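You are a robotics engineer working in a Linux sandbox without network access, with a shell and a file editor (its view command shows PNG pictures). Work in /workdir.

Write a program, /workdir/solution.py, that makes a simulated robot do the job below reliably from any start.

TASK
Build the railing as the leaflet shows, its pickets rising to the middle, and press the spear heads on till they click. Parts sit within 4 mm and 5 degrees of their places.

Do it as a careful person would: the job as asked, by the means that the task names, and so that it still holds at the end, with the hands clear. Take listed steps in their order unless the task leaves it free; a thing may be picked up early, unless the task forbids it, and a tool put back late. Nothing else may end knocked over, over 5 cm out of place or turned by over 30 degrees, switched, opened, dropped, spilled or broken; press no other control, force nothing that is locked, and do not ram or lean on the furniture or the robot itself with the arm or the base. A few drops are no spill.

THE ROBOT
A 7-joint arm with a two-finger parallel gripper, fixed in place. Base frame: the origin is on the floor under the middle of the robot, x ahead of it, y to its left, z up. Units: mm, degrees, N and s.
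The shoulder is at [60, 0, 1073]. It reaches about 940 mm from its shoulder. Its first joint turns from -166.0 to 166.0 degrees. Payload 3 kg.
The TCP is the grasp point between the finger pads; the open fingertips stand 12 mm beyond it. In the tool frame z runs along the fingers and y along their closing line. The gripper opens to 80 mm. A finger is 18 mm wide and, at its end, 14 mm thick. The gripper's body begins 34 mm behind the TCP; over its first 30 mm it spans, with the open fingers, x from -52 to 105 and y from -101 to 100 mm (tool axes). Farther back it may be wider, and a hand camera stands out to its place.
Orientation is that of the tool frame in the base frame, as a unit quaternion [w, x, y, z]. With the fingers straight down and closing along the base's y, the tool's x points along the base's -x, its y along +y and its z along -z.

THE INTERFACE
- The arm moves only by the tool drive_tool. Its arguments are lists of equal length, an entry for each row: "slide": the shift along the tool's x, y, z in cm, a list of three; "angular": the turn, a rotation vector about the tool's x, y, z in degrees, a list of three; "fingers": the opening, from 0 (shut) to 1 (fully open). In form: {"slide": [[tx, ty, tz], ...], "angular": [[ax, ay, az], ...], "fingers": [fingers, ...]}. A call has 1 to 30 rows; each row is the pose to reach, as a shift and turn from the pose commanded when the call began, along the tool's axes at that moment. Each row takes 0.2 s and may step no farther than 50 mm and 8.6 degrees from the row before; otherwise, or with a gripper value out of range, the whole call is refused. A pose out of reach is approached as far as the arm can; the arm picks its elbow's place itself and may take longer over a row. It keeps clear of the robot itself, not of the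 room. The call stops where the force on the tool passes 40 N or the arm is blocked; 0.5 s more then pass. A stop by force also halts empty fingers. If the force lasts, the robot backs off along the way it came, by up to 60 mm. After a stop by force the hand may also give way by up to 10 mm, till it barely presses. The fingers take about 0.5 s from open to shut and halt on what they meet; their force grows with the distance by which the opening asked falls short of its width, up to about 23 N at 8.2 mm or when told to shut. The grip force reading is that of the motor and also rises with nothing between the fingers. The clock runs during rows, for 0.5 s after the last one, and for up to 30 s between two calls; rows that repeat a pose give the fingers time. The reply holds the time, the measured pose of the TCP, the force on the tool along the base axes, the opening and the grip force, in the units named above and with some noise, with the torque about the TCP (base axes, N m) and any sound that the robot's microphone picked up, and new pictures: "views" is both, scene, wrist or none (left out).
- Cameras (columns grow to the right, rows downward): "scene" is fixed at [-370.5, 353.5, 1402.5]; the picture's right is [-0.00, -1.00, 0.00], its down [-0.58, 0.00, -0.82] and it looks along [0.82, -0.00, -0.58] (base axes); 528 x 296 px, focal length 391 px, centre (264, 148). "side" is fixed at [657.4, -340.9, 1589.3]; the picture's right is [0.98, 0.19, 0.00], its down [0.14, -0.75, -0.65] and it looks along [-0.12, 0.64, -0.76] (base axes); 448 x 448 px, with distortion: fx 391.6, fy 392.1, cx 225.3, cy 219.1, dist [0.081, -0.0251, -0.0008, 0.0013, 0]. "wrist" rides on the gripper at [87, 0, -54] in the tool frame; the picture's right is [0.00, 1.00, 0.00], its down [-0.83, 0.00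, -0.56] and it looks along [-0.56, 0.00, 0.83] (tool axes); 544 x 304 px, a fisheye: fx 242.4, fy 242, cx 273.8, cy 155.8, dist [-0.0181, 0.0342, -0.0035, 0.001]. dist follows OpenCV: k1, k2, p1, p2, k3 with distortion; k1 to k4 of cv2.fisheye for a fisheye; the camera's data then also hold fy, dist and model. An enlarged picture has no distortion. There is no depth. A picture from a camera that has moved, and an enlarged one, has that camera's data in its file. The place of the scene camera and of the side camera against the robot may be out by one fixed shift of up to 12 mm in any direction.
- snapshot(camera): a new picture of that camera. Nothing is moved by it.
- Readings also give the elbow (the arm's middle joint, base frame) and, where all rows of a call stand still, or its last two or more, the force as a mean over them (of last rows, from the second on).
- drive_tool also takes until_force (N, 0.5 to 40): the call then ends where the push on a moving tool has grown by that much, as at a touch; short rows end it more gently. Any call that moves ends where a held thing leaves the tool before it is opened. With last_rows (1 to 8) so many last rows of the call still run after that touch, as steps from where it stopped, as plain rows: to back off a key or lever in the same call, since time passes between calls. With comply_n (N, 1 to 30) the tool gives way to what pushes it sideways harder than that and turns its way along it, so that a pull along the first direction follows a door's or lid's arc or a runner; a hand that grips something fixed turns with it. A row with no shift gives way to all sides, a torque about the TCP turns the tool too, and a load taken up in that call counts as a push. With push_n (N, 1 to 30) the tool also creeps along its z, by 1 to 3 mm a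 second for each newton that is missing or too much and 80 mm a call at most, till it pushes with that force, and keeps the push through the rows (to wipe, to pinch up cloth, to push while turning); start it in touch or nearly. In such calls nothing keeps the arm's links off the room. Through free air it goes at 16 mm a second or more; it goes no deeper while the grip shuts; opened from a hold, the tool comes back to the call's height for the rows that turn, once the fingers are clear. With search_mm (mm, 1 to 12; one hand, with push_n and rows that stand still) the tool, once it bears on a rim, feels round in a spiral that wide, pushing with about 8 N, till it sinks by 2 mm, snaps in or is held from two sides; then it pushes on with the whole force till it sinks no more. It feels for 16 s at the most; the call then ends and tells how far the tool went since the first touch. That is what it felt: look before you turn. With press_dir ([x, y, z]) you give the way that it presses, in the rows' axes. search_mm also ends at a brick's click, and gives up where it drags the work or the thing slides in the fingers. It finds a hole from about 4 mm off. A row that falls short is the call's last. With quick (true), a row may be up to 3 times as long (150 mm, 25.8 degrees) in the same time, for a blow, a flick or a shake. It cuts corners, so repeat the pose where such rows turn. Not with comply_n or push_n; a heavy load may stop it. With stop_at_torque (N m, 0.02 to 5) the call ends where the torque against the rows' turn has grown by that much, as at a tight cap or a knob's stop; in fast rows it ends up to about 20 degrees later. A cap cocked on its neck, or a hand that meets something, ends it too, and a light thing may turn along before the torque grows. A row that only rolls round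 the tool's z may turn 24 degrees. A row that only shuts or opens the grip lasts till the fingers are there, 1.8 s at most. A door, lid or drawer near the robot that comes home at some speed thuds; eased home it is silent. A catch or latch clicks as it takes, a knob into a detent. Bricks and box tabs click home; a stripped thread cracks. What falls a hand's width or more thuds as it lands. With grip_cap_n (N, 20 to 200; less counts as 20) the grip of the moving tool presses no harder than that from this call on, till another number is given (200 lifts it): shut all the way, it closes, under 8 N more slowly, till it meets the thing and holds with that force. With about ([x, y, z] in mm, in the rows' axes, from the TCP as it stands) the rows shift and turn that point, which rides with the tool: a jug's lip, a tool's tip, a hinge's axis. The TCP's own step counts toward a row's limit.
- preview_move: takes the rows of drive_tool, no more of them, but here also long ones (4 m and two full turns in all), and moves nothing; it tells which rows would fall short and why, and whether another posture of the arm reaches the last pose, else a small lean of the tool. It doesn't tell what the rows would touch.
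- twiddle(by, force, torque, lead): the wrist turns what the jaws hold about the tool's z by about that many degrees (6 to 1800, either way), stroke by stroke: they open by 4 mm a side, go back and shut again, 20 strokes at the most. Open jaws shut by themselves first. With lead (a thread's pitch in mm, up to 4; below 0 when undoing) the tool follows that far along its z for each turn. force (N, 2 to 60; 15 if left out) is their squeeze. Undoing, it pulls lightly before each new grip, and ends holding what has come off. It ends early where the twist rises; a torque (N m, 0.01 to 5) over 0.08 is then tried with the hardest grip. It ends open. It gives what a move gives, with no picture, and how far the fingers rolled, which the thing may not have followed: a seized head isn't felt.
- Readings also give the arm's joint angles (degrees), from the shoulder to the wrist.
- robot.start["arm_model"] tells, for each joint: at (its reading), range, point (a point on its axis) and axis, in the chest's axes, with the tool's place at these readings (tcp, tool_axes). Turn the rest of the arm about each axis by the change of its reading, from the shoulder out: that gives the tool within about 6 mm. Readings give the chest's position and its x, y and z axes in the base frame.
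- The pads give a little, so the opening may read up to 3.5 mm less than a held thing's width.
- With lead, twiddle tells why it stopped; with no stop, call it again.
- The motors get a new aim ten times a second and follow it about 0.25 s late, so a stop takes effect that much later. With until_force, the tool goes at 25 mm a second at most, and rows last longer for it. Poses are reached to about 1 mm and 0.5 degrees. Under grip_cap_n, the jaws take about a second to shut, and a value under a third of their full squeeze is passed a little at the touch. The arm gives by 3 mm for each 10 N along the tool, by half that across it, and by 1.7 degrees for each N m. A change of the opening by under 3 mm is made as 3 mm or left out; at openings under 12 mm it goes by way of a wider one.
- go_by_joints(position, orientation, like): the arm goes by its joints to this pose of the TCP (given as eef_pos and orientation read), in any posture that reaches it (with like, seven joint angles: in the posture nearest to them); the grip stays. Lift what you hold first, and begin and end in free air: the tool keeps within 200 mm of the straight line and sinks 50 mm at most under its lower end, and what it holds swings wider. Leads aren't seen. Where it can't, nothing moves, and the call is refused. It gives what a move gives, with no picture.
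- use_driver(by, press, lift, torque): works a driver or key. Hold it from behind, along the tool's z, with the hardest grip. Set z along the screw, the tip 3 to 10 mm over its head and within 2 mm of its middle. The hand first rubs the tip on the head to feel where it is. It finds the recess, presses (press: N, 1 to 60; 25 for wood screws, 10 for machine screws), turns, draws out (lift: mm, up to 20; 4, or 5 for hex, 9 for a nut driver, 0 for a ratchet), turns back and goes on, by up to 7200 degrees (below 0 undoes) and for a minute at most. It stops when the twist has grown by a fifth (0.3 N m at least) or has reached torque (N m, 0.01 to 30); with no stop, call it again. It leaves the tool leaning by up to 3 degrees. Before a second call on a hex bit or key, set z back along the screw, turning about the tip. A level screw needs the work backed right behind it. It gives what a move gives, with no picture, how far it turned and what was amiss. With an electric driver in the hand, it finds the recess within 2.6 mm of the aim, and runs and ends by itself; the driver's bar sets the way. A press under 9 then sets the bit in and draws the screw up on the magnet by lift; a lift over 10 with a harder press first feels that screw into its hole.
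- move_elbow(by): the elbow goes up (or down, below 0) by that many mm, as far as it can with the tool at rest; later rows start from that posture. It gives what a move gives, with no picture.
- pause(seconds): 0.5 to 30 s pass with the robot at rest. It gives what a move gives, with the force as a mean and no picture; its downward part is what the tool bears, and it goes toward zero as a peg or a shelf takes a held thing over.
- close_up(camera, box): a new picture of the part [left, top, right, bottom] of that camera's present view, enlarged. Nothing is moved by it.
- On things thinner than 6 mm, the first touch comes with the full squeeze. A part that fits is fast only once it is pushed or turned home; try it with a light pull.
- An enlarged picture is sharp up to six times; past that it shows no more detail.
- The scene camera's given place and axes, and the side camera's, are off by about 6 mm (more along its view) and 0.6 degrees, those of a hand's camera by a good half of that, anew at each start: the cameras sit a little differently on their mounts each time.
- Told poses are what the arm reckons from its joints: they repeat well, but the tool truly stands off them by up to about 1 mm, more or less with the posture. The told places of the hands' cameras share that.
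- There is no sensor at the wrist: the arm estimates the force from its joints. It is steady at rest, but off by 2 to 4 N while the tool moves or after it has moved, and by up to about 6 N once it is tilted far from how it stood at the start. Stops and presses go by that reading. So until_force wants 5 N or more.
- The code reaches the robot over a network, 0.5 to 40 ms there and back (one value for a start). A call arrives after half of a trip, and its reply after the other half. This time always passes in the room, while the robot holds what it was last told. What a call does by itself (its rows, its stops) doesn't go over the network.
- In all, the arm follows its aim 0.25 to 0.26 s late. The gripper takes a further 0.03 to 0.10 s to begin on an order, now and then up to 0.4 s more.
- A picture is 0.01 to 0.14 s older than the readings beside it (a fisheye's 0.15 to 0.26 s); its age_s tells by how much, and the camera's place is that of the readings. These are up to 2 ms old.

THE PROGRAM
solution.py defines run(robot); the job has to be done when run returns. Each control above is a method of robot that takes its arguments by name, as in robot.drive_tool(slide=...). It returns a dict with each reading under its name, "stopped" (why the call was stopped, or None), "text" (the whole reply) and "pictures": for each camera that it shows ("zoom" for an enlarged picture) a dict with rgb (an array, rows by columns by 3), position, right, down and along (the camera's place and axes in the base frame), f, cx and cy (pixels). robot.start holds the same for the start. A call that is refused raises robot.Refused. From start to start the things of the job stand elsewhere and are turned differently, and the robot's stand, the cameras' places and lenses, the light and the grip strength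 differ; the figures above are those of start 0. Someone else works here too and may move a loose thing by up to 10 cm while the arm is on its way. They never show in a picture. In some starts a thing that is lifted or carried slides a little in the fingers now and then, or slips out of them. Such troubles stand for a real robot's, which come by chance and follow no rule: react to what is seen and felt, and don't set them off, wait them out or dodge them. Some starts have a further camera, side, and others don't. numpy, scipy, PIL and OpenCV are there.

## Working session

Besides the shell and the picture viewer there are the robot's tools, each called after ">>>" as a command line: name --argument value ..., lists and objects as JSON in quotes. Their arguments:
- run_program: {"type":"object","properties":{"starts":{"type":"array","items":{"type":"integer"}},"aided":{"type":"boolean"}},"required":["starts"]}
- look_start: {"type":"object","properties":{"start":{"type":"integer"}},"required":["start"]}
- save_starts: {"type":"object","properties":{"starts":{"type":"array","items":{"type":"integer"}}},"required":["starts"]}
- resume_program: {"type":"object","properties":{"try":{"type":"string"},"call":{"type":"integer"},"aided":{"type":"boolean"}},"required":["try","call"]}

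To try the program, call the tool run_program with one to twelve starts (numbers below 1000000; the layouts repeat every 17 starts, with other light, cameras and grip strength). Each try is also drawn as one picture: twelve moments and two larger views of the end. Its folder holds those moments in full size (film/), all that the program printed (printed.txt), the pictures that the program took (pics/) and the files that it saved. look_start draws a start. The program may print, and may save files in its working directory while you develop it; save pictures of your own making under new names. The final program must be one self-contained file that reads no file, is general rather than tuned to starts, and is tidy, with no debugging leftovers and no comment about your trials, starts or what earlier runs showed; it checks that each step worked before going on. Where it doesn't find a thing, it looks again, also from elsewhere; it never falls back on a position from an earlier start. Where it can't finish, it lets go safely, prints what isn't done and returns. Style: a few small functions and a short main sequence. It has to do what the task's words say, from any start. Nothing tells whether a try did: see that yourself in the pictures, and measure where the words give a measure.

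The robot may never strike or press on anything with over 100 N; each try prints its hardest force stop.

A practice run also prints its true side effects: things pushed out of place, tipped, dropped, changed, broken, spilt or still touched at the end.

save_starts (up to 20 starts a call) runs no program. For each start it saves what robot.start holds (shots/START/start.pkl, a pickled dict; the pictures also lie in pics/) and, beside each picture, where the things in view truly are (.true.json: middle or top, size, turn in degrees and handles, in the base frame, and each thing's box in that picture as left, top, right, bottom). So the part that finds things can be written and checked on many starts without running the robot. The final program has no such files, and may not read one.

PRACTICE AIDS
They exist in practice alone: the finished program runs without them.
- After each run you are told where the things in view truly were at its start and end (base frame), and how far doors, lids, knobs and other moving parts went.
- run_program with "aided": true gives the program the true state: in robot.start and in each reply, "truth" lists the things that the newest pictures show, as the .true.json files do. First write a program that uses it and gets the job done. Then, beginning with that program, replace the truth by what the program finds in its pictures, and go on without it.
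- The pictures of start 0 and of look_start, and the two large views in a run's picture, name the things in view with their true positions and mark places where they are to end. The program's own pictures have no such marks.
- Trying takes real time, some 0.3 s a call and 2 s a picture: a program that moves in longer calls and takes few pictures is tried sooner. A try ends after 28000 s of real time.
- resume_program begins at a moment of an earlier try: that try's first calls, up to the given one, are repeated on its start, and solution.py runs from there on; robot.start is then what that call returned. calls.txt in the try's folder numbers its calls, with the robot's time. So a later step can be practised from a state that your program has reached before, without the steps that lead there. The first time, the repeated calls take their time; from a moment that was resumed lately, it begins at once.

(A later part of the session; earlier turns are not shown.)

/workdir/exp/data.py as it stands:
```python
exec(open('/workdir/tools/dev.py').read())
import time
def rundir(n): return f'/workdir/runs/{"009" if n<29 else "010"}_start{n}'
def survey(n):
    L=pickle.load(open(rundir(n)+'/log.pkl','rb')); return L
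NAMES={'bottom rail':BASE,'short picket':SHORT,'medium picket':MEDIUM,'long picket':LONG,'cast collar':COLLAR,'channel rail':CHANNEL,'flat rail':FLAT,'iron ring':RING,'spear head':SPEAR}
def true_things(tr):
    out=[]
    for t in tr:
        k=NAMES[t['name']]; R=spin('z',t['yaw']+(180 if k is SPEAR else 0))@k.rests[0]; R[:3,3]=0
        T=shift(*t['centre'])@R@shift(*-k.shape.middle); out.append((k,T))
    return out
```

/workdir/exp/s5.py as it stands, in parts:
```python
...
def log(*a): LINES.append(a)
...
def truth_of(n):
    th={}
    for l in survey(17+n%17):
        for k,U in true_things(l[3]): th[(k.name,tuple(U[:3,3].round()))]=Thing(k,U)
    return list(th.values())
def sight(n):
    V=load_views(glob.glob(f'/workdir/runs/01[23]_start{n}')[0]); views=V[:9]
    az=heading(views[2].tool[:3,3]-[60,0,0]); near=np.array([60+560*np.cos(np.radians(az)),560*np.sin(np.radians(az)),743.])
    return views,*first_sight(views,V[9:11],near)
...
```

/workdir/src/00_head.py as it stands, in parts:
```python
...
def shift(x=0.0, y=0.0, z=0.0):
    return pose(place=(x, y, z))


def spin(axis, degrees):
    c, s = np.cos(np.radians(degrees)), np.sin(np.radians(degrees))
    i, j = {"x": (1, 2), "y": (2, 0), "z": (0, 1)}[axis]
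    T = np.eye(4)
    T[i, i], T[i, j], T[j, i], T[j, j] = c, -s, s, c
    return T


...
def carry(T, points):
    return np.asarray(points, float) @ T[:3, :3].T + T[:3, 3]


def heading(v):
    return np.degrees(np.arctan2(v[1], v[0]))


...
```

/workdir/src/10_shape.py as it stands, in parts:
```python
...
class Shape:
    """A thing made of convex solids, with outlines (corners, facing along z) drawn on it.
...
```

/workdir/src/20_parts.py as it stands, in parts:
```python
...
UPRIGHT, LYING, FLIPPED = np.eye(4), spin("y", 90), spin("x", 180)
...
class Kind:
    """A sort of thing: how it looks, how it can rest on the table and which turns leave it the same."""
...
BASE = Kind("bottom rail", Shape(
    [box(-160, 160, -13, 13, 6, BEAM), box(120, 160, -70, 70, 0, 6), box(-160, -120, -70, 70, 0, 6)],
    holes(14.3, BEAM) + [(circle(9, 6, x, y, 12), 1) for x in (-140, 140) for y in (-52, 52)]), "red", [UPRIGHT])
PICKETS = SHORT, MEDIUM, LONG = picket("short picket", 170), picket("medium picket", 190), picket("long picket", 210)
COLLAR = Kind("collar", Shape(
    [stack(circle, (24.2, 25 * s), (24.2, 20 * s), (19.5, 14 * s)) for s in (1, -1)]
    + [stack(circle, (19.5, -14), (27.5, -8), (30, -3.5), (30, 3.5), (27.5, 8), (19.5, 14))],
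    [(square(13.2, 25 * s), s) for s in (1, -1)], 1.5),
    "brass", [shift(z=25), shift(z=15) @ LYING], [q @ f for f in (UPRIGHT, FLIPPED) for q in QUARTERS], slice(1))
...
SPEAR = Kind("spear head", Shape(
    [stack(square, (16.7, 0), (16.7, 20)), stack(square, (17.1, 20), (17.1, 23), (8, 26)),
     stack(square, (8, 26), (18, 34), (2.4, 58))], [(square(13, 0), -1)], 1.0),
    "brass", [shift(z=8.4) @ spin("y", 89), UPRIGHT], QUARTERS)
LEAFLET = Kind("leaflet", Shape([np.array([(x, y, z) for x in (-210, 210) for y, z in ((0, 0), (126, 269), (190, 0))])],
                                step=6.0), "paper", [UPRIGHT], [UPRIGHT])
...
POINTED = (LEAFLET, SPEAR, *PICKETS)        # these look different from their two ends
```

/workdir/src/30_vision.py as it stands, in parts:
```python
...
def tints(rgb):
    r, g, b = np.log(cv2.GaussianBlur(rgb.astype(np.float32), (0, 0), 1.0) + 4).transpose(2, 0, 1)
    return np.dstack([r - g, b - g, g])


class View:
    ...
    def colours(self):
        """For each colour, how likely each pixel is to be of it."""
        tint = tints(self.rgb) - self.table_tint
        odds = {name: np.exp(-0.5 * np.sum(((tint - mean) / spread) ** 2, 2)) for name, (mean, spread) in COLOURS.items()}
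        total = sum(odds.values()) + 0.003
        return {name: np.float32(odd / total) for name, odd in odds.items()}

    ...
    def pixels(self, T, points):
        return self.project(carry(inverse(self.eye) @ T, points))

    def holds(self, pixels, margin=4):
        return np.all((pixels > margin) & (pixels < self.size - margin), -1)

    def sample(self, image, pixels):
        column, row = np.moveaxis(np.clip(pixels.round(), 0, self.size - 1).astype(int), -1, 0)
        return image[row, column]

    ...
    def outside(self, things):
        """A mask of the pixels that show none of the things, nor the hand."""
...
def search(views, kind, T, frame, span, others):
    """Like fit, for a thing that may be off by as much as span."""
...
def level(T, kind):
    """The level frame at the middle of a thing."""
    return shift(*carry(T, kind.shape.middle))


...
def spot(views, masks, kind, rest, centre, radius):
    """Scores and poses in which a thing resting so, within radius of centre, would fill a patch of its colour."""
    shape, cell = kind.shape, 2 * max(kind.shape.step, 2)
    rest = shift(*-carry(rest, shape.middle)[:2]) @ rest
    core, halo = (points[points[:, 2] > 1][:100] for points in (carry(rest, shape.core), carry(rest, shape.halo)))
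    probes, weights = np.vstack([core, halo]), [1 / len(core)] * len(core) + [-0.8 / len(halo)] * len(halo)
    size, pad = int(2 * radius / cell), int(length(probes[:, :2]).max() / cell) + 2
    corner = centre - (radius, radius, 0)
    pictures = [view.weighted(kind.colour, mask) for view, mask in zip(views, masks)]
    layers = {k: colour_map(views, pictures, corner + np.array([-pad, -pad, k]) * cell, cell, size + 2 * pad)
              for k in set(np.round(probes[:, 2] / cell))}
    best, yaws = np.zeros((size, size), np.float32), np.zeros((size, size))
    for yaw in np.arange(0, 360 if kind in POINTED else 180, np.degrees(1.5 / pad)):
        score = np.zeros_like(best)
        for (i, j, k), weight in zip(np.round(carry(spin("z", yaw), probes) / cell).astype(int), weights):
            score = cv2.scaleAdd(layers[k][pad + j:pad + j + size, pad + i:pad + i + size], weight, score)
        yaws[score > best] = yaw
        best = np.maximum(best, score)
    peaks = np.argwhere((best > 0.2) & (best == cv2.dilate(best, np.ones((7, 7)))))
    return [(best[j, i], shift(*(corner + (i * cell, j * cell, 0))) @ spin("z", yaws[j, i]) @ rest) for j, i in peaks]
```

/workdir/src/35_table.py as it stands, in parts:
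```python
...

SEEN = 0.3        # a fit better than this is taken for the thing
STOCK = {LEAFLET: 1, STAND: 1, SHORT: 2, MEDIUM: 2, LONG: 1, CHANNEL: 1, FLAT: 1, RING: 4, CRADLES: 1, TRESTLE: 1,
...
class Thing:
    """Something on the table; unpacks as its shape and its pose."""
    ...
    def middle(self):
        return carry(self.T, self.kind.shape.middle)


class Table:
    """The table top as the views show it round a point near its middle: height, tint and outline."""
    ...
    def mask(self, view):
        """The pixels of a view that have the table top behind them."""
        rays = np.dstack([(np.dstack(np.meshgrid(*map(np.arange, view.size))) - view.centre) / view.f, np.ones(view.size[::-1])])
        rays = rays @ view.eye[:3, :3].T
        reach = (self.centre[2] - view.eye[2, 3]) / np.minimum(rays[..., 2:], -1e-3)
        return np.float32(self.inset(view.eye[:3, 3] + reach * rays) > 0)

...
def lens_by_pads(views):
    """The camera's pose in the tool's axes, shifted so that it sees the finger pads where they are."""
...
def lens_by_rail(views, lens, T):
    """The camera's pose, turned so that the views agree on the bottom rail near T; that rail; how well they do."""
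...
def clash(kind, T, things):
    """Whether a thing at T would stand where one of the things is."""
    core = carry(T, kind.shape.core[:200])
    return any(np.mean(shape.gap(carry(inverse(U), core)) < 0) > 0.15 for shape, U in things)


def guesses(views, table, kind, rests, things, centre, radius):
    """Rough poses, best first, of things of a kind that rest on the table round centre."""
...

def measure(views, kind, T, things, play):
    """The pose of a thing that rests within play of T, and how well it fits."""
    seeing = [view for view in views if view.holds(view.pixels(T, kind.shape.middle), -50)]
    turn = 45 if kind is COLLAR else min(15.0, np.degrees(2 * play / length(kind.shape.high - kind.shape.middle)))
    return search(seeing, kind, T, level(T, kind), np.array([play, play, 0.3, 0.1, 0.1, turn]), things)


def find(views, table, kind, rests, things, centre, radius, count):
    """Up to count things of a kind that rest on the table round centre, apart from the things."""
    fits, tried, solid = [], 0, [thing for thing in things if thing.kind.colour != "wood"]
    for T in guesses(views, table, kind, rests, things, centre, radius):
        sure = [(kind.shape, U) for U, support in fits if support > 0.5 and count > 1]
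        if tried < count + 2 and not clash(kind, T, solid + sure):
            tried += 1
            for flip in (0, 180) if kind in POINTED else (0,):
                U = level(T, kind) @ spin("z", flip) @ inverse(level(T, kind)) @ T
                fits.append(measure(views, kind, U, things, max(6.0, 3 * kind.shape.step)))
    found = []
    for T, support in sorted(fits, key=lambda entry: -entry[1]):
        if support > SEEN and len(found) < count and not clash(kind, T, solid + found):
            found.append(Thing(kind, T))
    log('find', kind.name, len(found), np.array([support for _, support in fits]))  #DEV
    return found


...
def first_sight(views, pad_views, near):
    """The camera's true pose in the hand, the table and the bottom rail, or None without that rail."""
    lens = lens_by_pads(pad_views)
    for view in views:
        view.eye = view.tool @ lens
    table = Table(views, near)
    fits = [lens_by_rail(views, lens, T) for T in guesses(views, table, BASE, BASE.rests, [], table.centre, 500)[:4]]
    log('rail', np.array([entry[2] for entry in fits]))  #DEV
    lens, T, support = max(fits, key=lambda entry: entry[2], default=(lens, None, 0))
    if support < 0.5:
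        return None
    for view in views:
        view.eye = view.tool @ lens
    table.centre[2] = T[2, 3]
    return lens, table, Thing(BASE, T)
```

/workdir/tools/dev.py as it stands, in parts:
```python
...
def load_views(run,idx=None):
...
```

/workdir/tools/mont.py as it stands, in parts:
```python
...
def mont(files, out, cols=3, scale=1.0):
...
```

View /workdir/tmp/a.png

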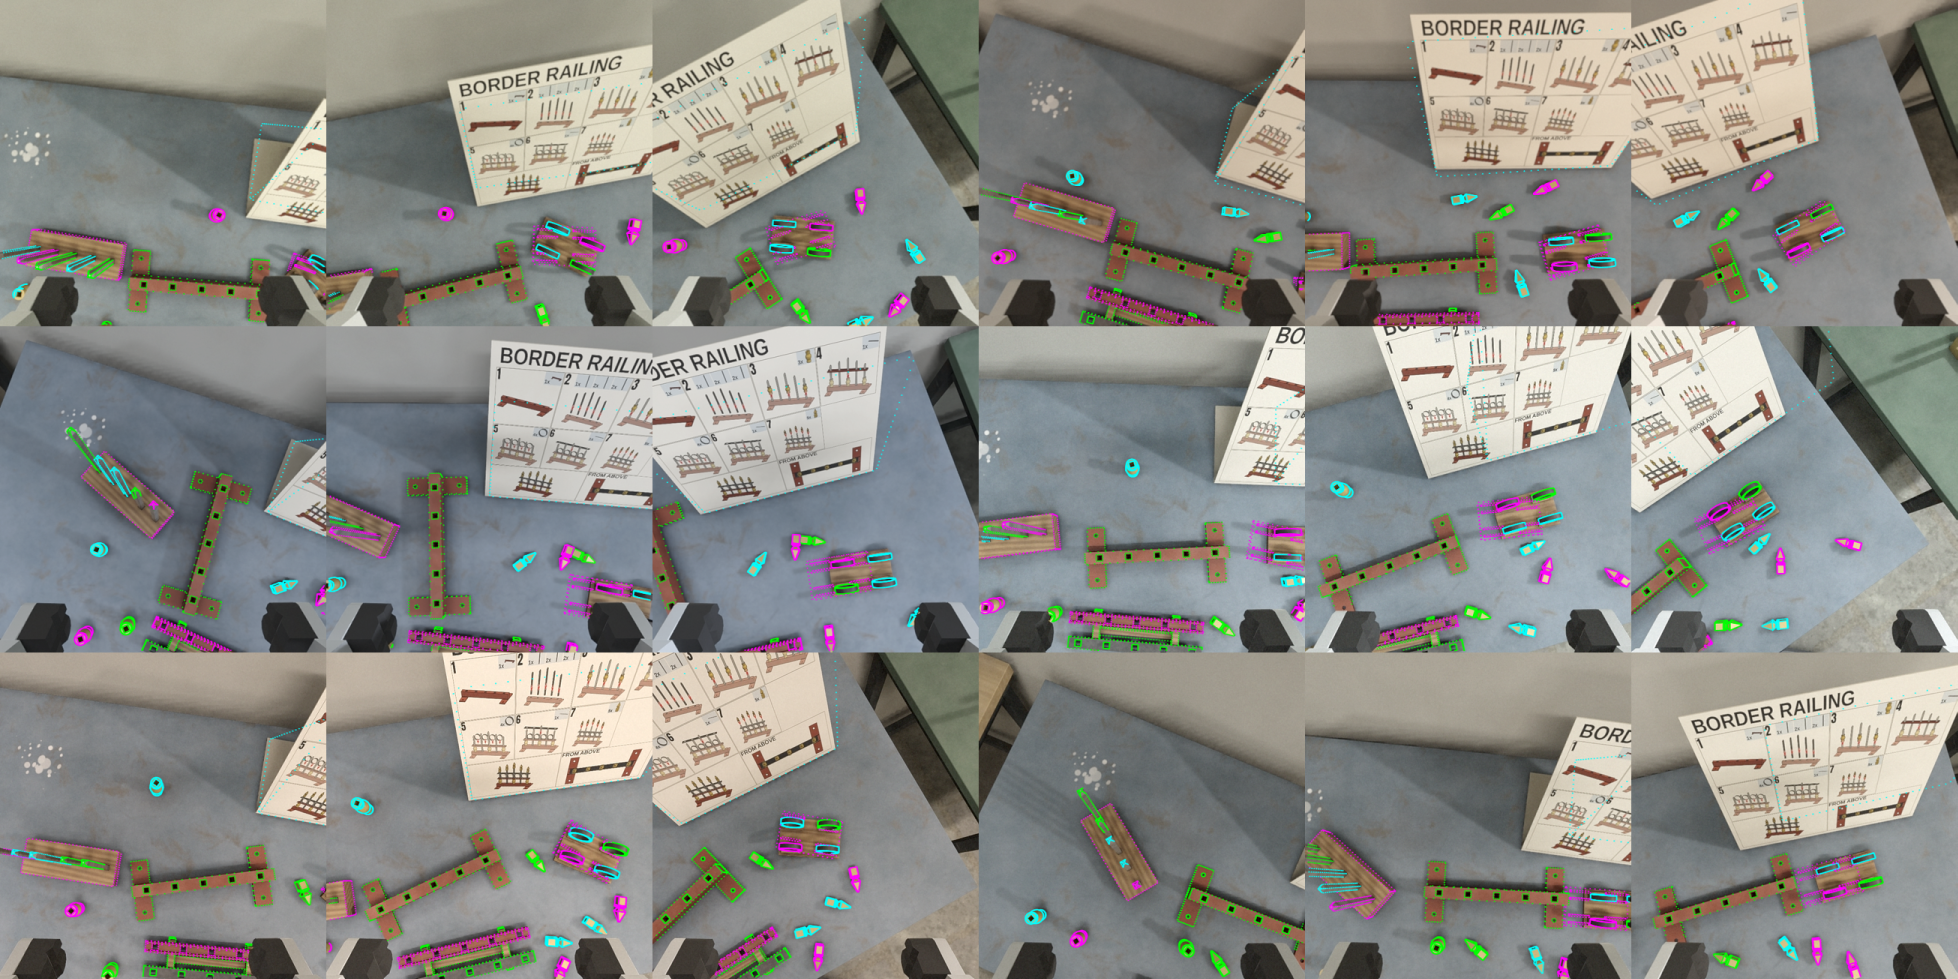

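```bash
cd /workdir; python - <<'E'
p='src/30_vision.py'; s=open(p).read()
s=s.replace('''    """The level frame at the middle of a thing."""
    return shift(*carry(T, kind.shape.middle))
''','''    """The level frame at the middle of a thing, headed as its x axis is."""
    return shift(*carry(T, kind.shape.middle)) @ spin("z", heading(T[:3, 0]))
''')
s=s.replace('''    core, halo = (points[points[:, 2] > 1][:100] for points in (carry(rest, shape.core), carry(rest, shape.halo)))
''','''    core, halo = (carry(rest, points[points[:, 1] < 50] if kind is LEAFLET else points) for points in (shape.core, shape.halo))
    core, halo = (points[abs(points[:, 2] - 26) < 25][:100] for points in (core, halo))
''')
open(p,'w').write(s)
p='src/35_table.py'; s=open(p).read()
s=s.replace('''def measure(views, kind, T, things, play):
    """The pose of a thing that rests within play of T, and how well it fits."""''','''def measure(views, kind, T, things, play, lengthwise=0.0):
    """The pose of a thing that rests within play of T, or further along its length, and how well it fits."""''')
s=s.replace("np.array([play, play, 0.3, 0.1, 0.1, turn])","np.array([max(play, lengthwise), play, 0.3, 0.1, 0.1, turn])")
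s=s.replace("fits.append(measure(views, kind, U, things, max(6.0, 3 * kind.shape.step)))","fits.append(measure(views, kind, U, things, max(6.0, 4 * kind.shape.step), min(50, kind.shape.high[0] / 1.5)))")
s=s.replace("for flip in (0, 180) if kind in POINTED else (0,):","for flip in (0, 180) if kind in (SPEAR, *PICKETS) else (0,):")
open(p,'w').write(s)
E
sed -i 's/    text = .*//' exp/s5.py
export OMP_NUM_THREADS=1 OPENBLAS_NUM_THREADS=1
(python exp/s5.py "[34,37,40]" > tmp/o1.txt 2>&1 &) ; python exp/s5.py "[35,39,41]" > tmp/o2.txt 2>&1; sleep 8; cat tmp/o1.txt tmp/o2.txt;  rm -f tmp/a.png; python - <<'E'
import cv2,numpy as np
ims=[cv2.imread(f'tmp/inv{k}.png') for k in (0,3,6,1,5,7)]
rows=[im[870:] for im in ims]
cv2.imwrite('tmp/a.png',cv2.resize(np.vstack([np.hstack(rows[i:i+2]) for i in (0,2,4)]),None,fx=.7,fy=.7,interpolation=cv2.INTER_AREA))
E
```

```text
34 z739.6 base 1.0 [0.78 0.39] |let 56/38 |pid 82/36 -11,-21 -16,-19 -0,22 34,-20 36,-7 |chl 59/53 |fll 81/81 |rig 78/32 |rid 69/34 |tre 62/35 |cor 71/27 |spd 65/45 [] 11 79
37 z739.2 base 1.7 [0.72 0.34] |let 43/22 |pid 84/29 -19,-28 -10,-10 31,-29 32,-11 8,23 |chl 51/42 |fll 72/72 |rig 74/24 |rid 64/38 |tre 56/33 |cor 72/27 |spd 66/47 [] 11 101
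40 z740.3 base 1.2 [0.75 0.35] |let 47/36 |pid 92/27 -27,-35 -31,-23 37,-30 39,-22 4,35 |chl 60/52 |fll 84/84 |rig 76/19 |rid 81/28 |tre 63/39 |cor 79/30 |spd 52/49 [] 9 78
35 z739.7 base 1.1 [0.79 0.46] |let 73/38 |pid 89/27 -10,-20 -7,-15 25,-9 -3,29 35,-10 |chl 63/53 |fll 85/85 |rig 82/34 |rid 82/34 |tre 55/38 |cor 79/36 |spd 70/52 [] 13 84
39 z739.0 base 1.5 [0.8  0.44] |let 61/33 |pid 91/33 -7,-6 -7,-9 30,-11 4,22 26,17 |chl 62/61 |fll 85/70 |rig 79/17 |rid 66/50 |tre 66/29 |cor 81/30 |spd 68/48 [] 12 89
41 z739.1 base 1.3 [0.78 0.44] |let 38/35 |pid 88/29 -11,-5 -4,-12 39,-13 37,-6 9,36 |chl 62/59 |fll 85/74 |rig 80/33 |rid 75/34 |tre 64/55 |cor 76/27 |spd 66/48 [] 8 74
```

View /workdir/tmp/a.png

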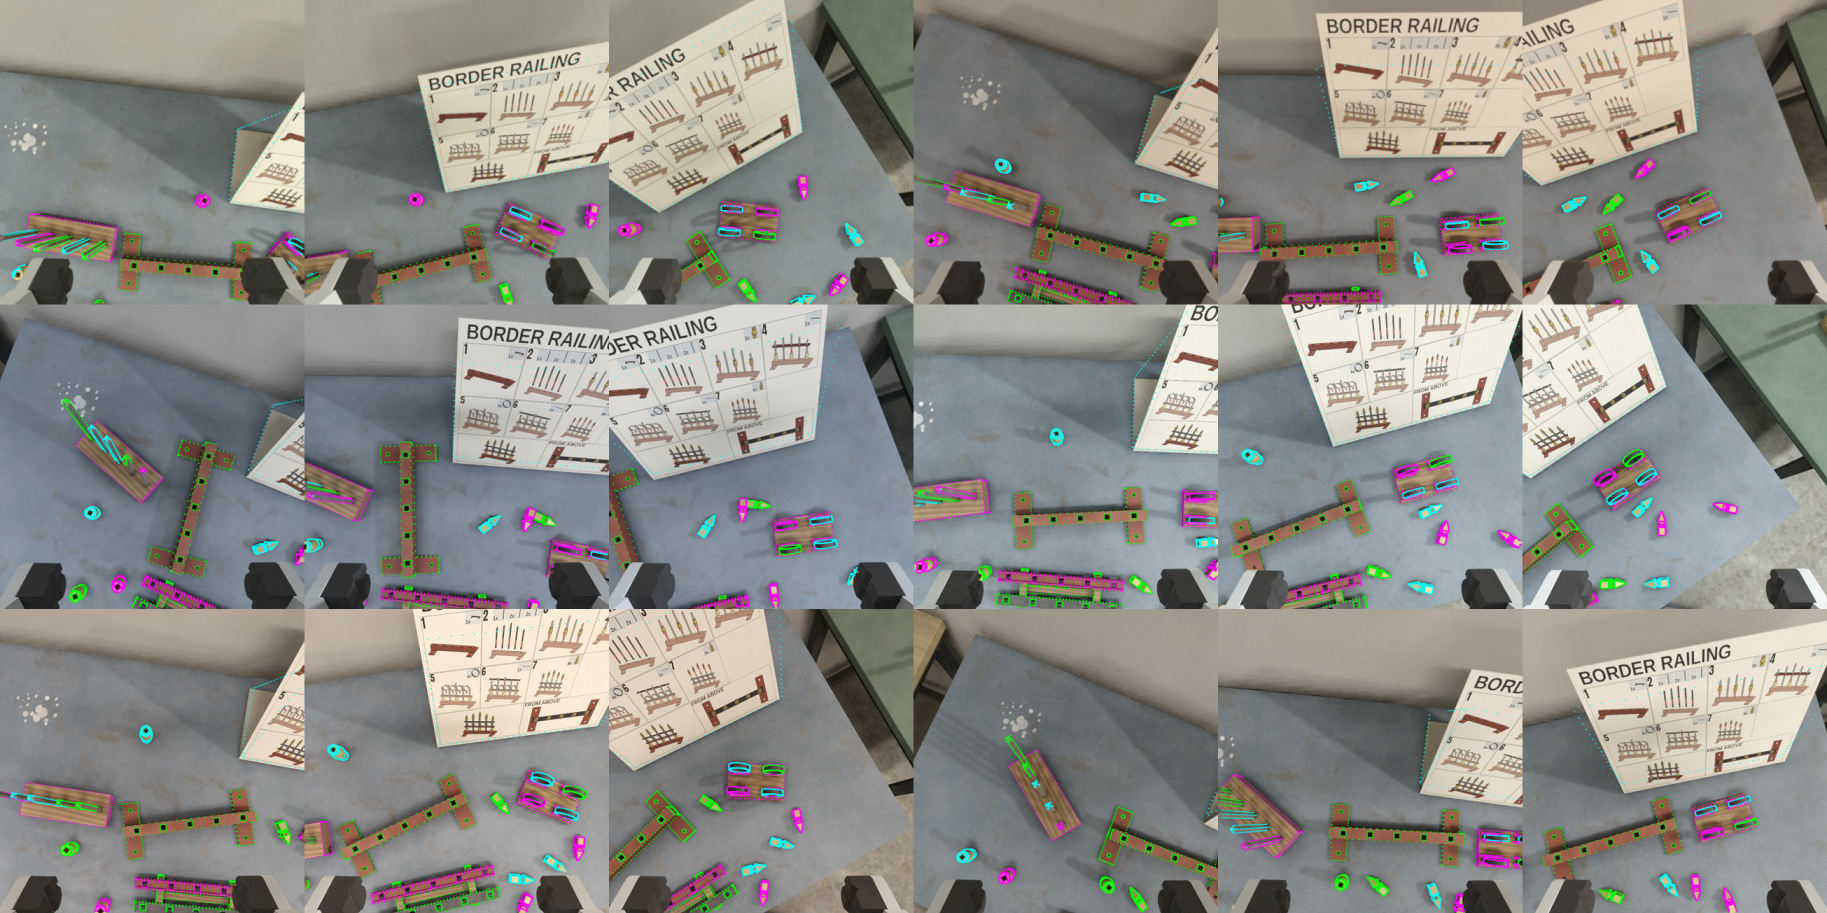

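```bash
cd /workdir; cat > exp/s6.py <<'E'
exec(open('/workdir/exp/s5.py').read().split("if __name__")[0])
for n in eval(sys.argv[1]):
    views,lens,tb,base=sight(n)
    inv=pickle.load(open(f'/workdir/tmp/inv{n%17}.pkl','rb'))[0]; T=[T for k,T in inv if k=='leaflet'][0]
    best=[]
    for lean in range(15,41,2):
      for scale in (0.9,0.95,1,1.05):
        a=np.radians(lean); w=210*scale; h=297*scale
        K=Kind('l',Shape([np.array([(x,y,z) for x in (-w,w) for y,z in ((0,0),(h*np.sin(a),h*np.cos(a)),(h*np.sin(a)*.5+5,h*np.cos(a)*.5))])],step=6.0),'paper',[UPRIGHT])
        U,s=search(views,K,T,level(T,K),np.array([18,6,.3,.1,.1,1.]),[]); best.append((round(s,2),lean,scale))
    print(n,sorted(best)[::-1][:4],flush=True)
E
export OMP_NUM_THREADS=1 OPENBLAS_NUM_THREADS=1
(python exp/s6.py "[34,37,40]" > tmp/o1.txt 2>&1 &) ; python exp/s6.py "[35,39,41]" > tmp/o2.txt 2>&1; sleep 8; cat tmp/o1.txt tmp/o2.txt
```

```text
34 [(np.float32(0.41), 29, 0.95), (np.float32(0.41), 29, 0.9), (np.float32(0.39), 29, 1.05), (np.float32(0.39), 27, 1)]
37 [(np.float32(0.24), 31, 0.95), (np.float32(0.23), 33, 0.9), (np.float32(0.23), 31, 1), (np.float32(0.23), 31, 0.9)]
40 [(np.float32(0.25), 35, 0.9), (np.float32(0.23), 33, 0.95), (np.float32(0.23), 33, 0.9), (np.float32(0.23), 31, 0.95)]
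35 [(np.float32(0.47), 27, 0.95), (np.float32(0.46), 25, 1), (np.float32(0.46), 25, 0.95), (np.float32(0.46), 23, 0.95)]
39 [(np.float32(0.3), 33, 0.9), (np.float32(0.3), 21, 0.9), (np.float32(0.29), 33, 0.95), (np.float32(0.29), 23, 1)]
41 [(np.float32(0.28), 29, 1), (np.float32(0.28), 29, 0.95), (np.float32(0.28), 27, 1), (np.float32(0.28), 25, 0.95)]
```

```bash
cd /workdir; cat > exp/s7.py <<'E'
exec(open('/workdir/exp/s5.py').read().split("if __name__")[0])
ims=[]
for n in eval(sys.argv[1]):
    views,lens,tb,base=sight(n)
    inv=pickle.load(open(f'/workdir/tmp/inv{n%17}.pkl','rb'))[0]; T=[T for k,T in inv if k=='leaflet'][0]
    for v in [views[i] for i in (1,6,7,8)]:
        im=(255*(v.rgb[...,::-1]/255.)**.9).astype('u1').copy()
        c=v.pixels(T,LEAFLET.shape.corners).astype(int)
        for a,b in ((0,1),(1,2),(0,2),(3,4),(4,5),(3,5),(0,3),(1,4)): cv2.line(im,tuple(c[a].tolist()),tuple(c[b].tolist()),(255,0,0),1,cv2.LINE_AA)
        ims.append(im)
mont(ims,'/workdir/tmp/a.png',4,.8)
E
export OMP_NUM_THREADS=1 OPENBLAS_NUM_THREADS=1; rm -f tmp/a.png; python exp/s7.py "[37,40,41]"
```

```text
(no output)
```

View /workdir/tmp/a.png

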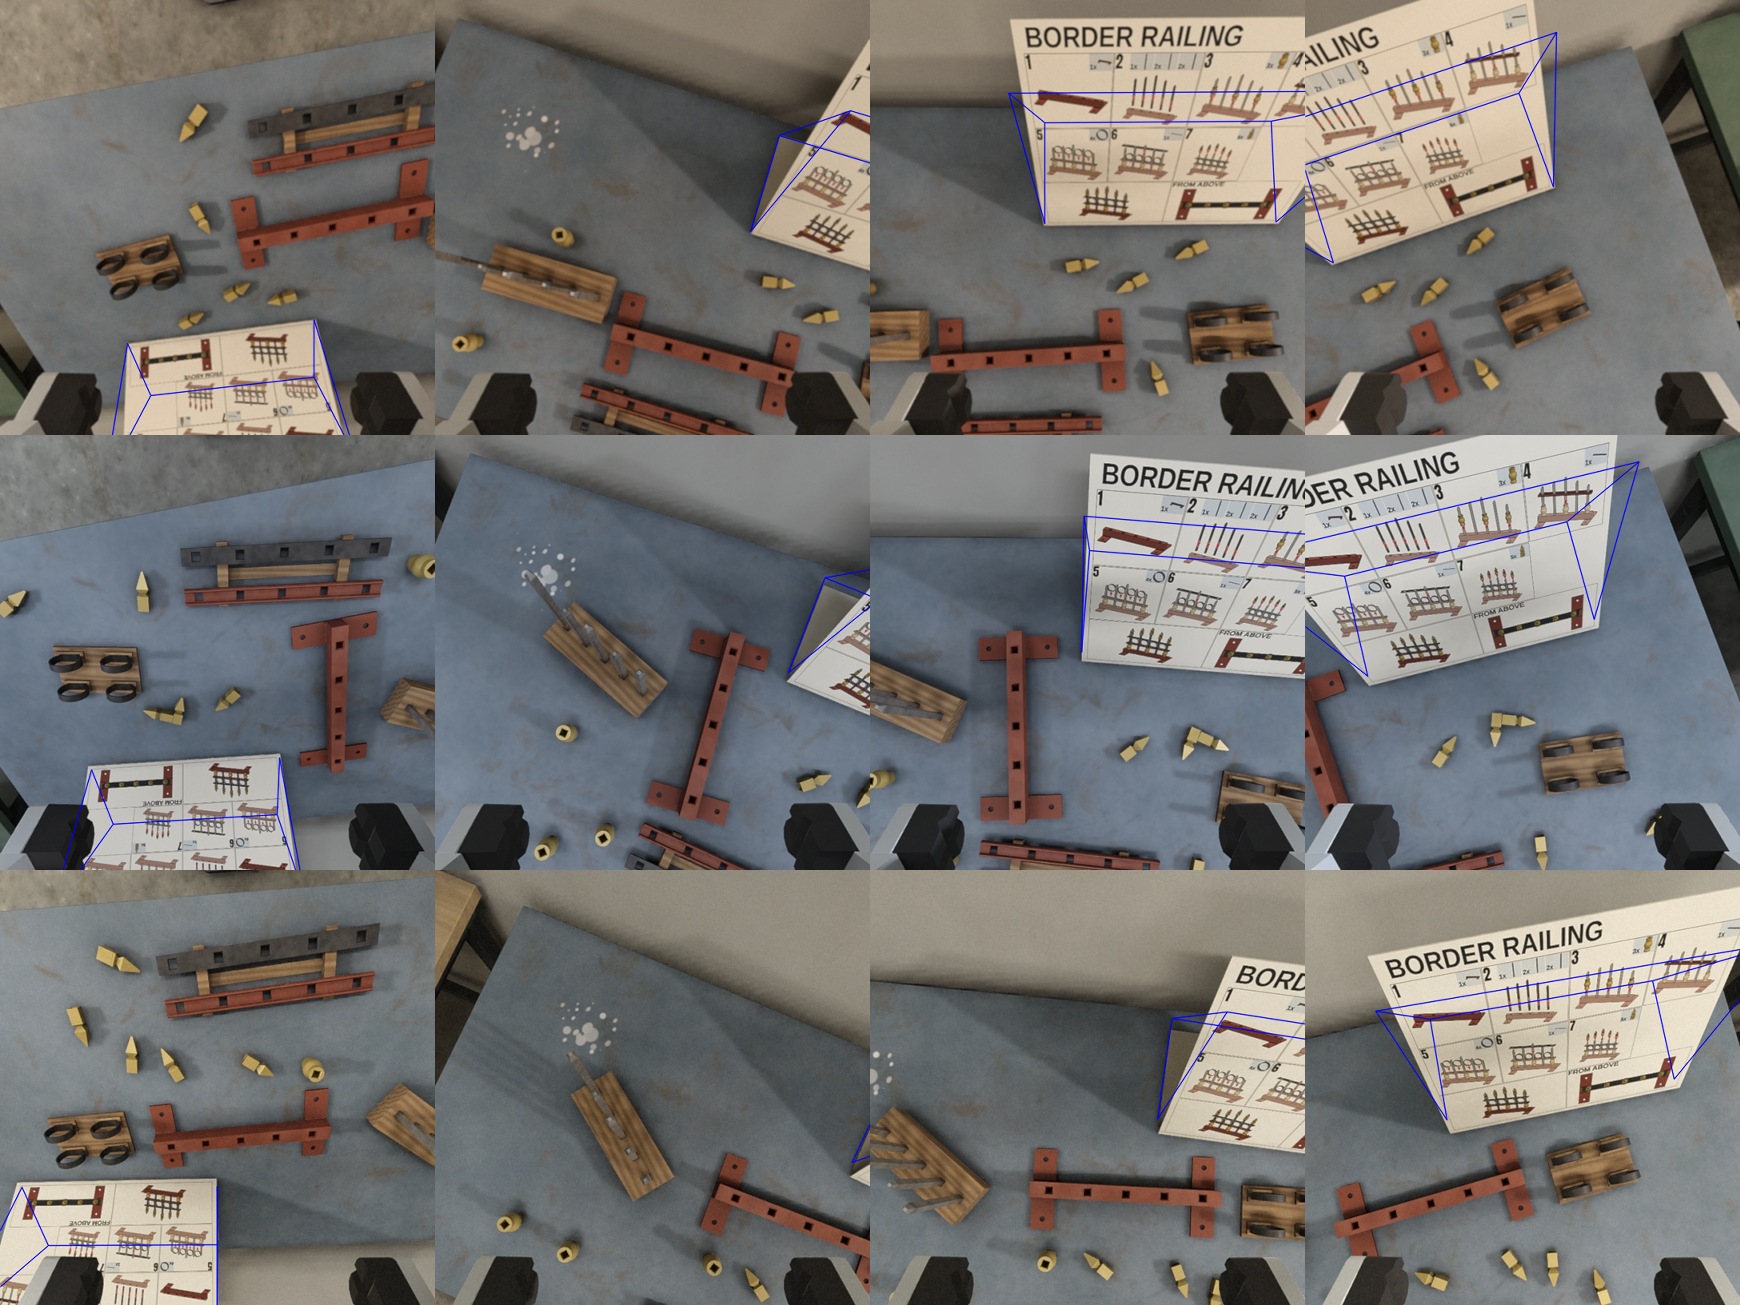

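```bash
cd /workdir; python - <<'E'
p='src/35_table.py'; s=open(p).read()
s=s.replace("for flip in (0, 180) if kind in (SPEAR, *PICKETS) else (0,):","for flip in (0, 180) if kind in POINTED else (0,):")
s=s.replace('''        sure = [(kind.shape, U) for U, support in fits if support > 0.5 and count > 1]
        if tried < count + 2 and not clash(kind, T, solid + sure):''','''        sure = [(kind.shape, U) for U, support in fits if support > 0.6]
        if tried < count + 2 and len(sure) < count and not clash(kind, T, solid + sure):''')
open(p,'w').write(s)
E
export OMP_NUM_THREADS=1 OPENBLAS_NUM_THREADS=1
(python exp/s5.py "range(34,42)" > tmp/o1.txt 2>&1 &) ; (python exp/s5.py "range(42,51)" > tmp/o2.txt 2>&1 &) ; sleep 570; cat tmp/o1.txt tmp/o2.txt
```

```text
34 z739.6 base 1.0 [0.78 0.39] |let 56/48 |pid 82/0 -11,-21 -16,-19 -0,22 34,-20 36,-7 |chl 59/53 |fll 81/0 |rig 78/0 |rid 69/34 |tre 62/0 |cor 71/0 |spd 65/45 [] 7 43
35 z739.7 base 1.1 [0.79 0.46] |let 73/58 |pid 89/0 -10,-20 -7,-15 25,-9 -3,29 35,-10 |chl 63/0 |fll 85/0 |rig 82/0 |rid 82/0 |tre 55/38 |cor 79/0 |spd 70/52 [] 6 45
Traceback (most recent call last):
  File "/workdir/exp/s5.py", line 19, in <module>
    t0=time.time(); LINES.clear(); views,lens,tb,base=sight(n); truth=truth_of(n); things=[base]; t1=time.time()
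                                                      ~~~~~^^^
  File "/workdir/exp/s5.py", line 16, in sight
    return views,*first_sight(views,V[9:11],near)
           ^^^^^^^^^^^^^^^^^^^^^^^^^^^^^^^^^^^^^^
TypeError: Value after * must be an iterable, not NoneType
42 z739.6 base 1.8 [0.83 0.4 ] |let 68/61 |pid 91/0 23,-15 -12,-12 29,-4 -2,-8 0,22 |chl 65/0 |fll 90/0 |rig 77/0 |rid 67/51 |tre 61/0 |cor 83/0 |spd 72/50 [] 7 37
43 z739.4 base 1.1 [0.76 0.37] |let 47/40 |pid 90/0 -17,-11 -14,-7 28,-9 35,-4 5,29 |chl 60/57 |fll 85/0 |rig 76/0 |rid 72/0 |tre 62/0 |cor 75/0 |spd 63/45 [] 6 43
44 z739.5 base 0.7 [0.82 0.34] |let 54/52 |pid 90/0 -22,-37 -6,-20 41,-25 39,-26 -4,37 |chl 67/0 |fll 91/0 |rig 74/0 |rid 81/37 |tre 66/0 |cor 86/0 |spd 74/57 [] 6 39
45 z739.5 base 1.4 [0.8 0.4] |let 73/56 |pid 90/0 -20,-18 -6,-13 34,-22 38,-12 7,35 |chl 64/0 |fll 86/0 |rig 76/0 |rid 81/59 |tre 67/0 |cor 36/30 |spd!!4 49/48 [('collar', 365.0, 2.0)] 4 33
46 z739.0 base 1.0 [0.79 0.3 ] |let 61/53 |pid 89/0 -14,-14 -6,-9 37,-18 37,-1 6,35 |chl 59/59 |fll 88/0 |rig 78/0 |rid 80/44 |tre 56/28 |cor 76/0 |spd 70/54 [] 4 34
47 z739.2 base 2.0 [0.8  0.32] |let 68/58 |pid 89/0 -26,-27 -17,-28 39,-9 1,34 43,-18 |chl 68/0 |fll 93/0 |rig 79/0 |rid 68/51 |tre 59/59 |cor 85/0 |spd 56/54 [] 4 26
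48 z739.7 base 2.4 [0.73 0.27] |let 55/43 |pid 82/0 -28,-33 -18,-25 30,-22 39,-14 -9,36 |chl 56/49 |fll 78/0 |rig 76/0 |rid 73/31 |tre 64/0 |cor 74/23 |spd 49/42 [('collar', 3.0, 2.0), ('collar', 3.0, 2.0)] 5 30
49 z740.8 base 2.3 [0.81 0.31] |let 60/42 |pid 84/0 -13,-17 -10,-10 40,-15 4,36 39,-8 |chl 68/0 |fll 89/0 |rig 76/0 |rid 84/36 |tre 61/0 |cor 80/0 |spd 71/49 [('collar', 2.0, 12.0)] 5 27
50 z738.8 base 2.1 [0.78 0.37] |let 64/51 |pid 86/0 2,-30 31,-28 33,-23 3,-24 -4,37 |chl 58/58 |fll 91/0 |rig 77/0 |rid 74/30 |tre 58/43 |cor 77/0 |spd 64/40 [] 5 29
```

```bash
cd /workdir; cat > exp/s8.py <<'E'
exec(open('/workdir/exp/s5.py').read().split("if __name__")[0])
n=36
V=load_views(glob.glob(f'/workdir/runs/01[23]_start{n}')[0]); views=V[:9]
az=heading(views[2].tool[:3,3]-[60,0,0]); near=np.array([60+560*np.cos(np.radians(az)),560*np.sin(np.radians(az)),743.])
lens=lens_by_pads(V[9:11])
for v in views: v.eye=v.tool@lens
tb=Table(views,near); print(tb.centre,tb.tint,tb.half)
tr=[t for t in truth_of(n) if t.kind is BASE][0]; print(tr.T[:3,3],heading(tr.T[:3,0]))
masks=[v.outside([])*tb.mask(v) for v in views]
for s,T in sorted(spot(views,masks,BASE,UPRIGHT,tb.centre,500),key=lambda e:-e[0])[:8]:
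    print(s,T[:3,3],heading(T[:3,0]),lens_by_rail(views,lens,T)[2])
E
export OMP_NUM_THREADS=1 OPENBLAS_NUM_THREADS=1; python exp/s8.py
```

```text
[455.14 396.82 748.  ] [-0.15  0.09  4.57] [346.48 641.7 ]
[544. 551. 740.] 45.0
0.6201832 [551.14 556.82 748.  ] 44.76232774459557 0.43580228
0.5392998 [395.14 404.82 748.  ] 137.86796945335433 0.31083483
0.516291 [499.14 504.82 748.  ] 46.55282085437939 0.42179167
0.46637285 [475.14 480.82 748.  ] 44.76232774459557 0.29706934
0.42916074 [463.14 348.82 748.  ] 139.65846256313816 0.2634849
0.3976518 [439.14 444.82 748.  ] 46.55282085437939 0.26672223
0.34316677 [695.14 580.82 748.  ] 137.86796945335433 0.262121
0.30479497 [343.14 464.82 748.  ] 5.371479329351468 0.20344347
```

View /workdir/tmp/inv11.png

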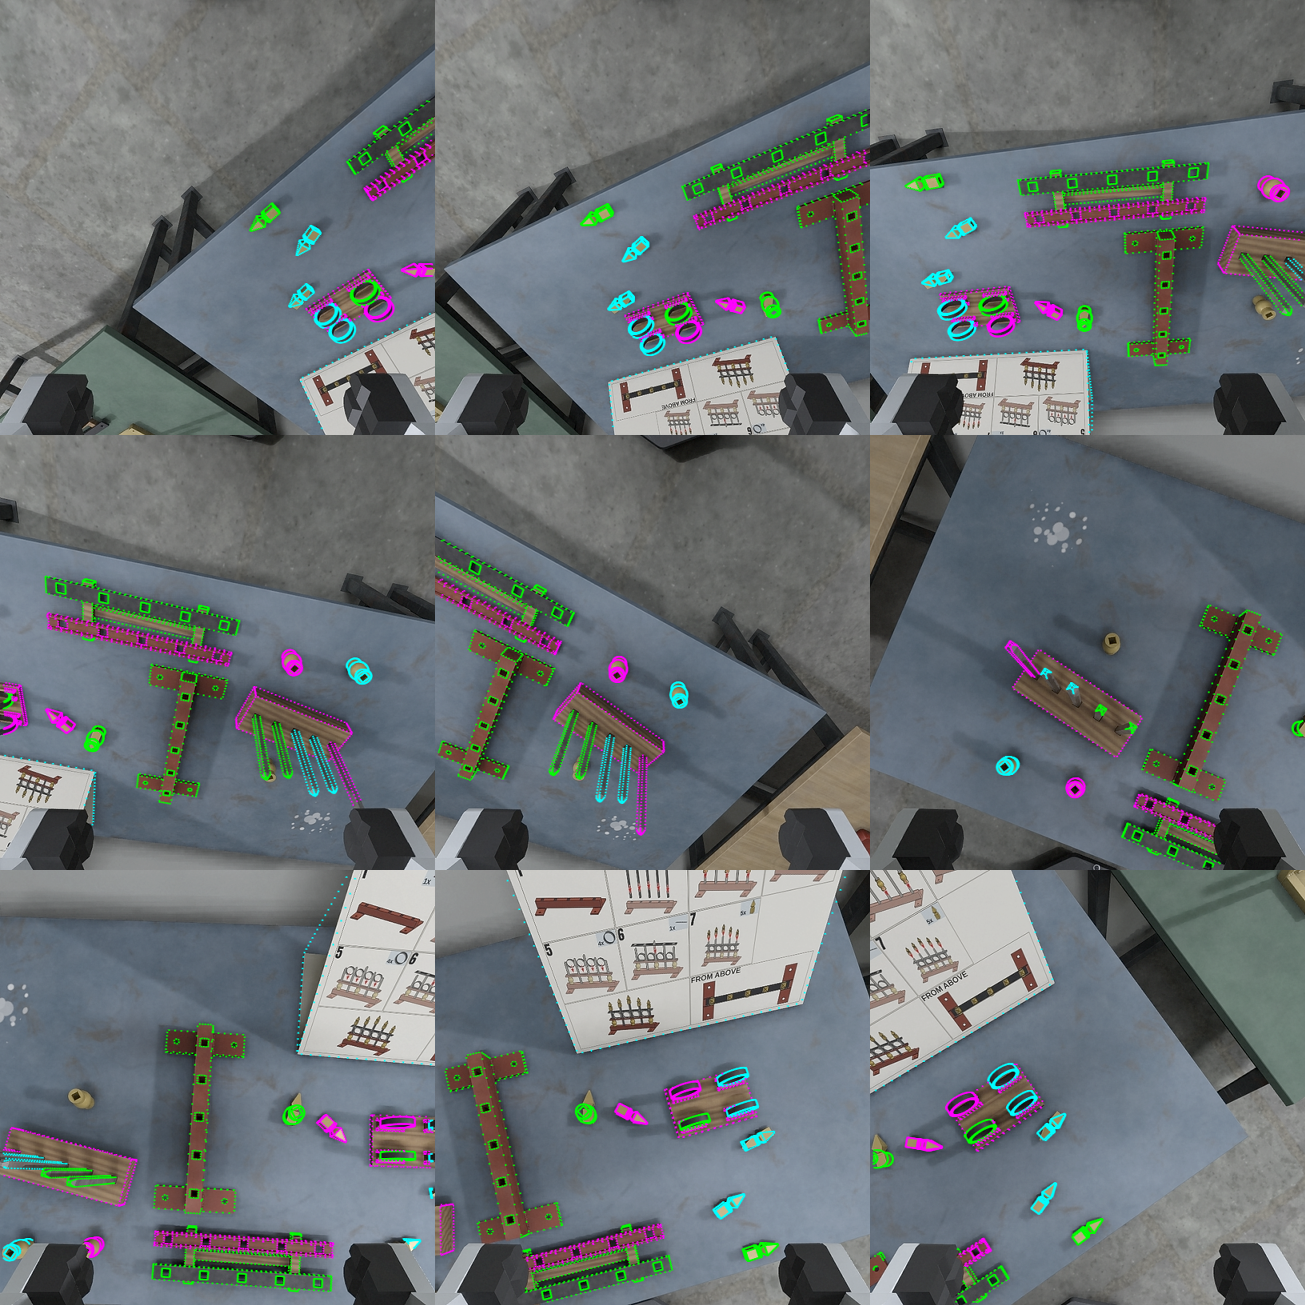

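```bash
cd /workdir; python - <<'E'
p='src/35_table.py'; s=open(p).read()
s=s.replace("if tried < count + 2 and len(sure)","if tried < 2 * count + 2 and len(sure)")
s=s.replace("SEEN = 0.3 ","SEEN = 0.4 ")
s=s.replace('''    fits = [lens_by_rail(views, lens, T) for T in guesses(views, table, BASE, BASE.rests, [], table.centre, 500)[:4]]
    log('rail', np.array([entry[2] for entry in fits]))  #DEV
    lens, T, support = max(fits, key=lambda entry: entry[2], default=(lens, None, 0))
    if support < 0.5:
        return None
    for view in views:
        view.eye = view.tool @ lens
    table.centre[2] = T[2, 3]
    return lens, table, Thing(BASE, T)
''','''    for T in guesses(views, table, BASE, BASE.rests, [], table.centre, 500)[:5]:
        T = search(views, BASE, T, level(T, BASE), np.array([14, 6, 14, 0.1, 0.1, 1.5]), [])[0]
        true_lens, T, support = lens_by_rail(views, lens, T)
        log('rail', [support])  #DEV
        if support > 0.6:
            for view in views:
                view.eye = view.tool @ true_lens
            table.centre[2] = T[2, 3]
            return true_lens, table, Thing(BASE, T)
    return None
''')
open(p,'w').write(s)
E
cat > exp/s8.py <<'E'
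exec(open('/workdir/exp/s5.py').read().split("if __name__")[0])
n=45
views,lens,tb,base=sight(n)
things=[Thing(KINDS[k],T) for k,T in pickle.load(open(f'/workdir/tmp/inv{n%17}.pkl','rb'))[0]]
things=[t for t in things if t.kind.colour!='brass']
tr=[t for t in truth_of(n) if t.kind is COLLAR]; print([t.middle for t in tr])
masks=[v.outside([t for t in things if t.kind.colour in('wood','paper')])*tb.mask(v) for v in views]
for s,T in sorted(spot(views,masks,COLLAR,COLLAR.rests[0],tb.centre,650),key=lambda e:-e[0])[:12]: print(s,T[:3,3])
for t in tr:
  for v in views:
    px=v.pixels(t.T,[[0,0,0]])
    if v.holds(px): print(t.middle.round(),v.sample(tints(v.rgb)-v.table_tint,px),v.sample(v.colours['brass'],px),v.sample(v.colours['wood'],px))
E
export OMP_NUM_THREADS=1 OPENBLAS_NUM_THREADS=1; python exp/s8.py
```

```text
[array([188., 626., 765.]), array([277., 546., 765.]), array([433., 744., 765.])]
0.6885947 [279.3  546.75 764.57]
0.6764891 [191.3  622.75 764.57]
0.6047326 [679.3  474.75 764.57]
0.5345958 [651.3  186.75 764.57]
0.5102327 [611.3  110.75 764.57]
0.50765187 [435.3  742.75 764.57]
0.49179238 [711.3  418.75 764.57]
0.46830165 [795.3  190.75 764.57]
[188. 626. 765.] [[ 0.25 -0.7   0.14]] [0.99] [0.]
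[188. 626. 765.] [[ 0.26 -0.71  0.06]] [0.99] [0.]
[188. 626. 765.] [[ 0.29 -0.66 -1.18]] [0.7] [0.]
[188. 626. 765.] [[ 0.26 -0.71  0.07]] [0.99] [0.]
[277. 546. 765.] [[ 0.25 -0.69  0.17]] [0.99] [0.]
[277. 546. 765.] [[ 0.25 -0.69  0.13]] [0.99] [0.]
[277. 546. 765.] [[ 0.25 -0.71  0.01]] [0.99] [0.]
[277. 546. 765.] [[ 0.31 -0.39 -2.46]] [0.] [0.]
[277. 546. 765.] [[ 0.23 -0.55  0.45]] [0.99] [0.]
[433. 744. 765.] [[ 0.24 -0.59  0.36]] [0.99] [0.]
[433. 744. 765.] [[ 0.15 -0.27 -0.52]] [0.01] [0.]
[433. 744. 765.] [[ 0.09 -0.09 -0.49]] [0.] [0.]
[433. 744. 765.] [[ 0.25 -0.62 -0.08]] [1.] [0.]
[433. 744. 765.] [[ 0.25 -0.66  0.26]] [0.99] [0.]
```

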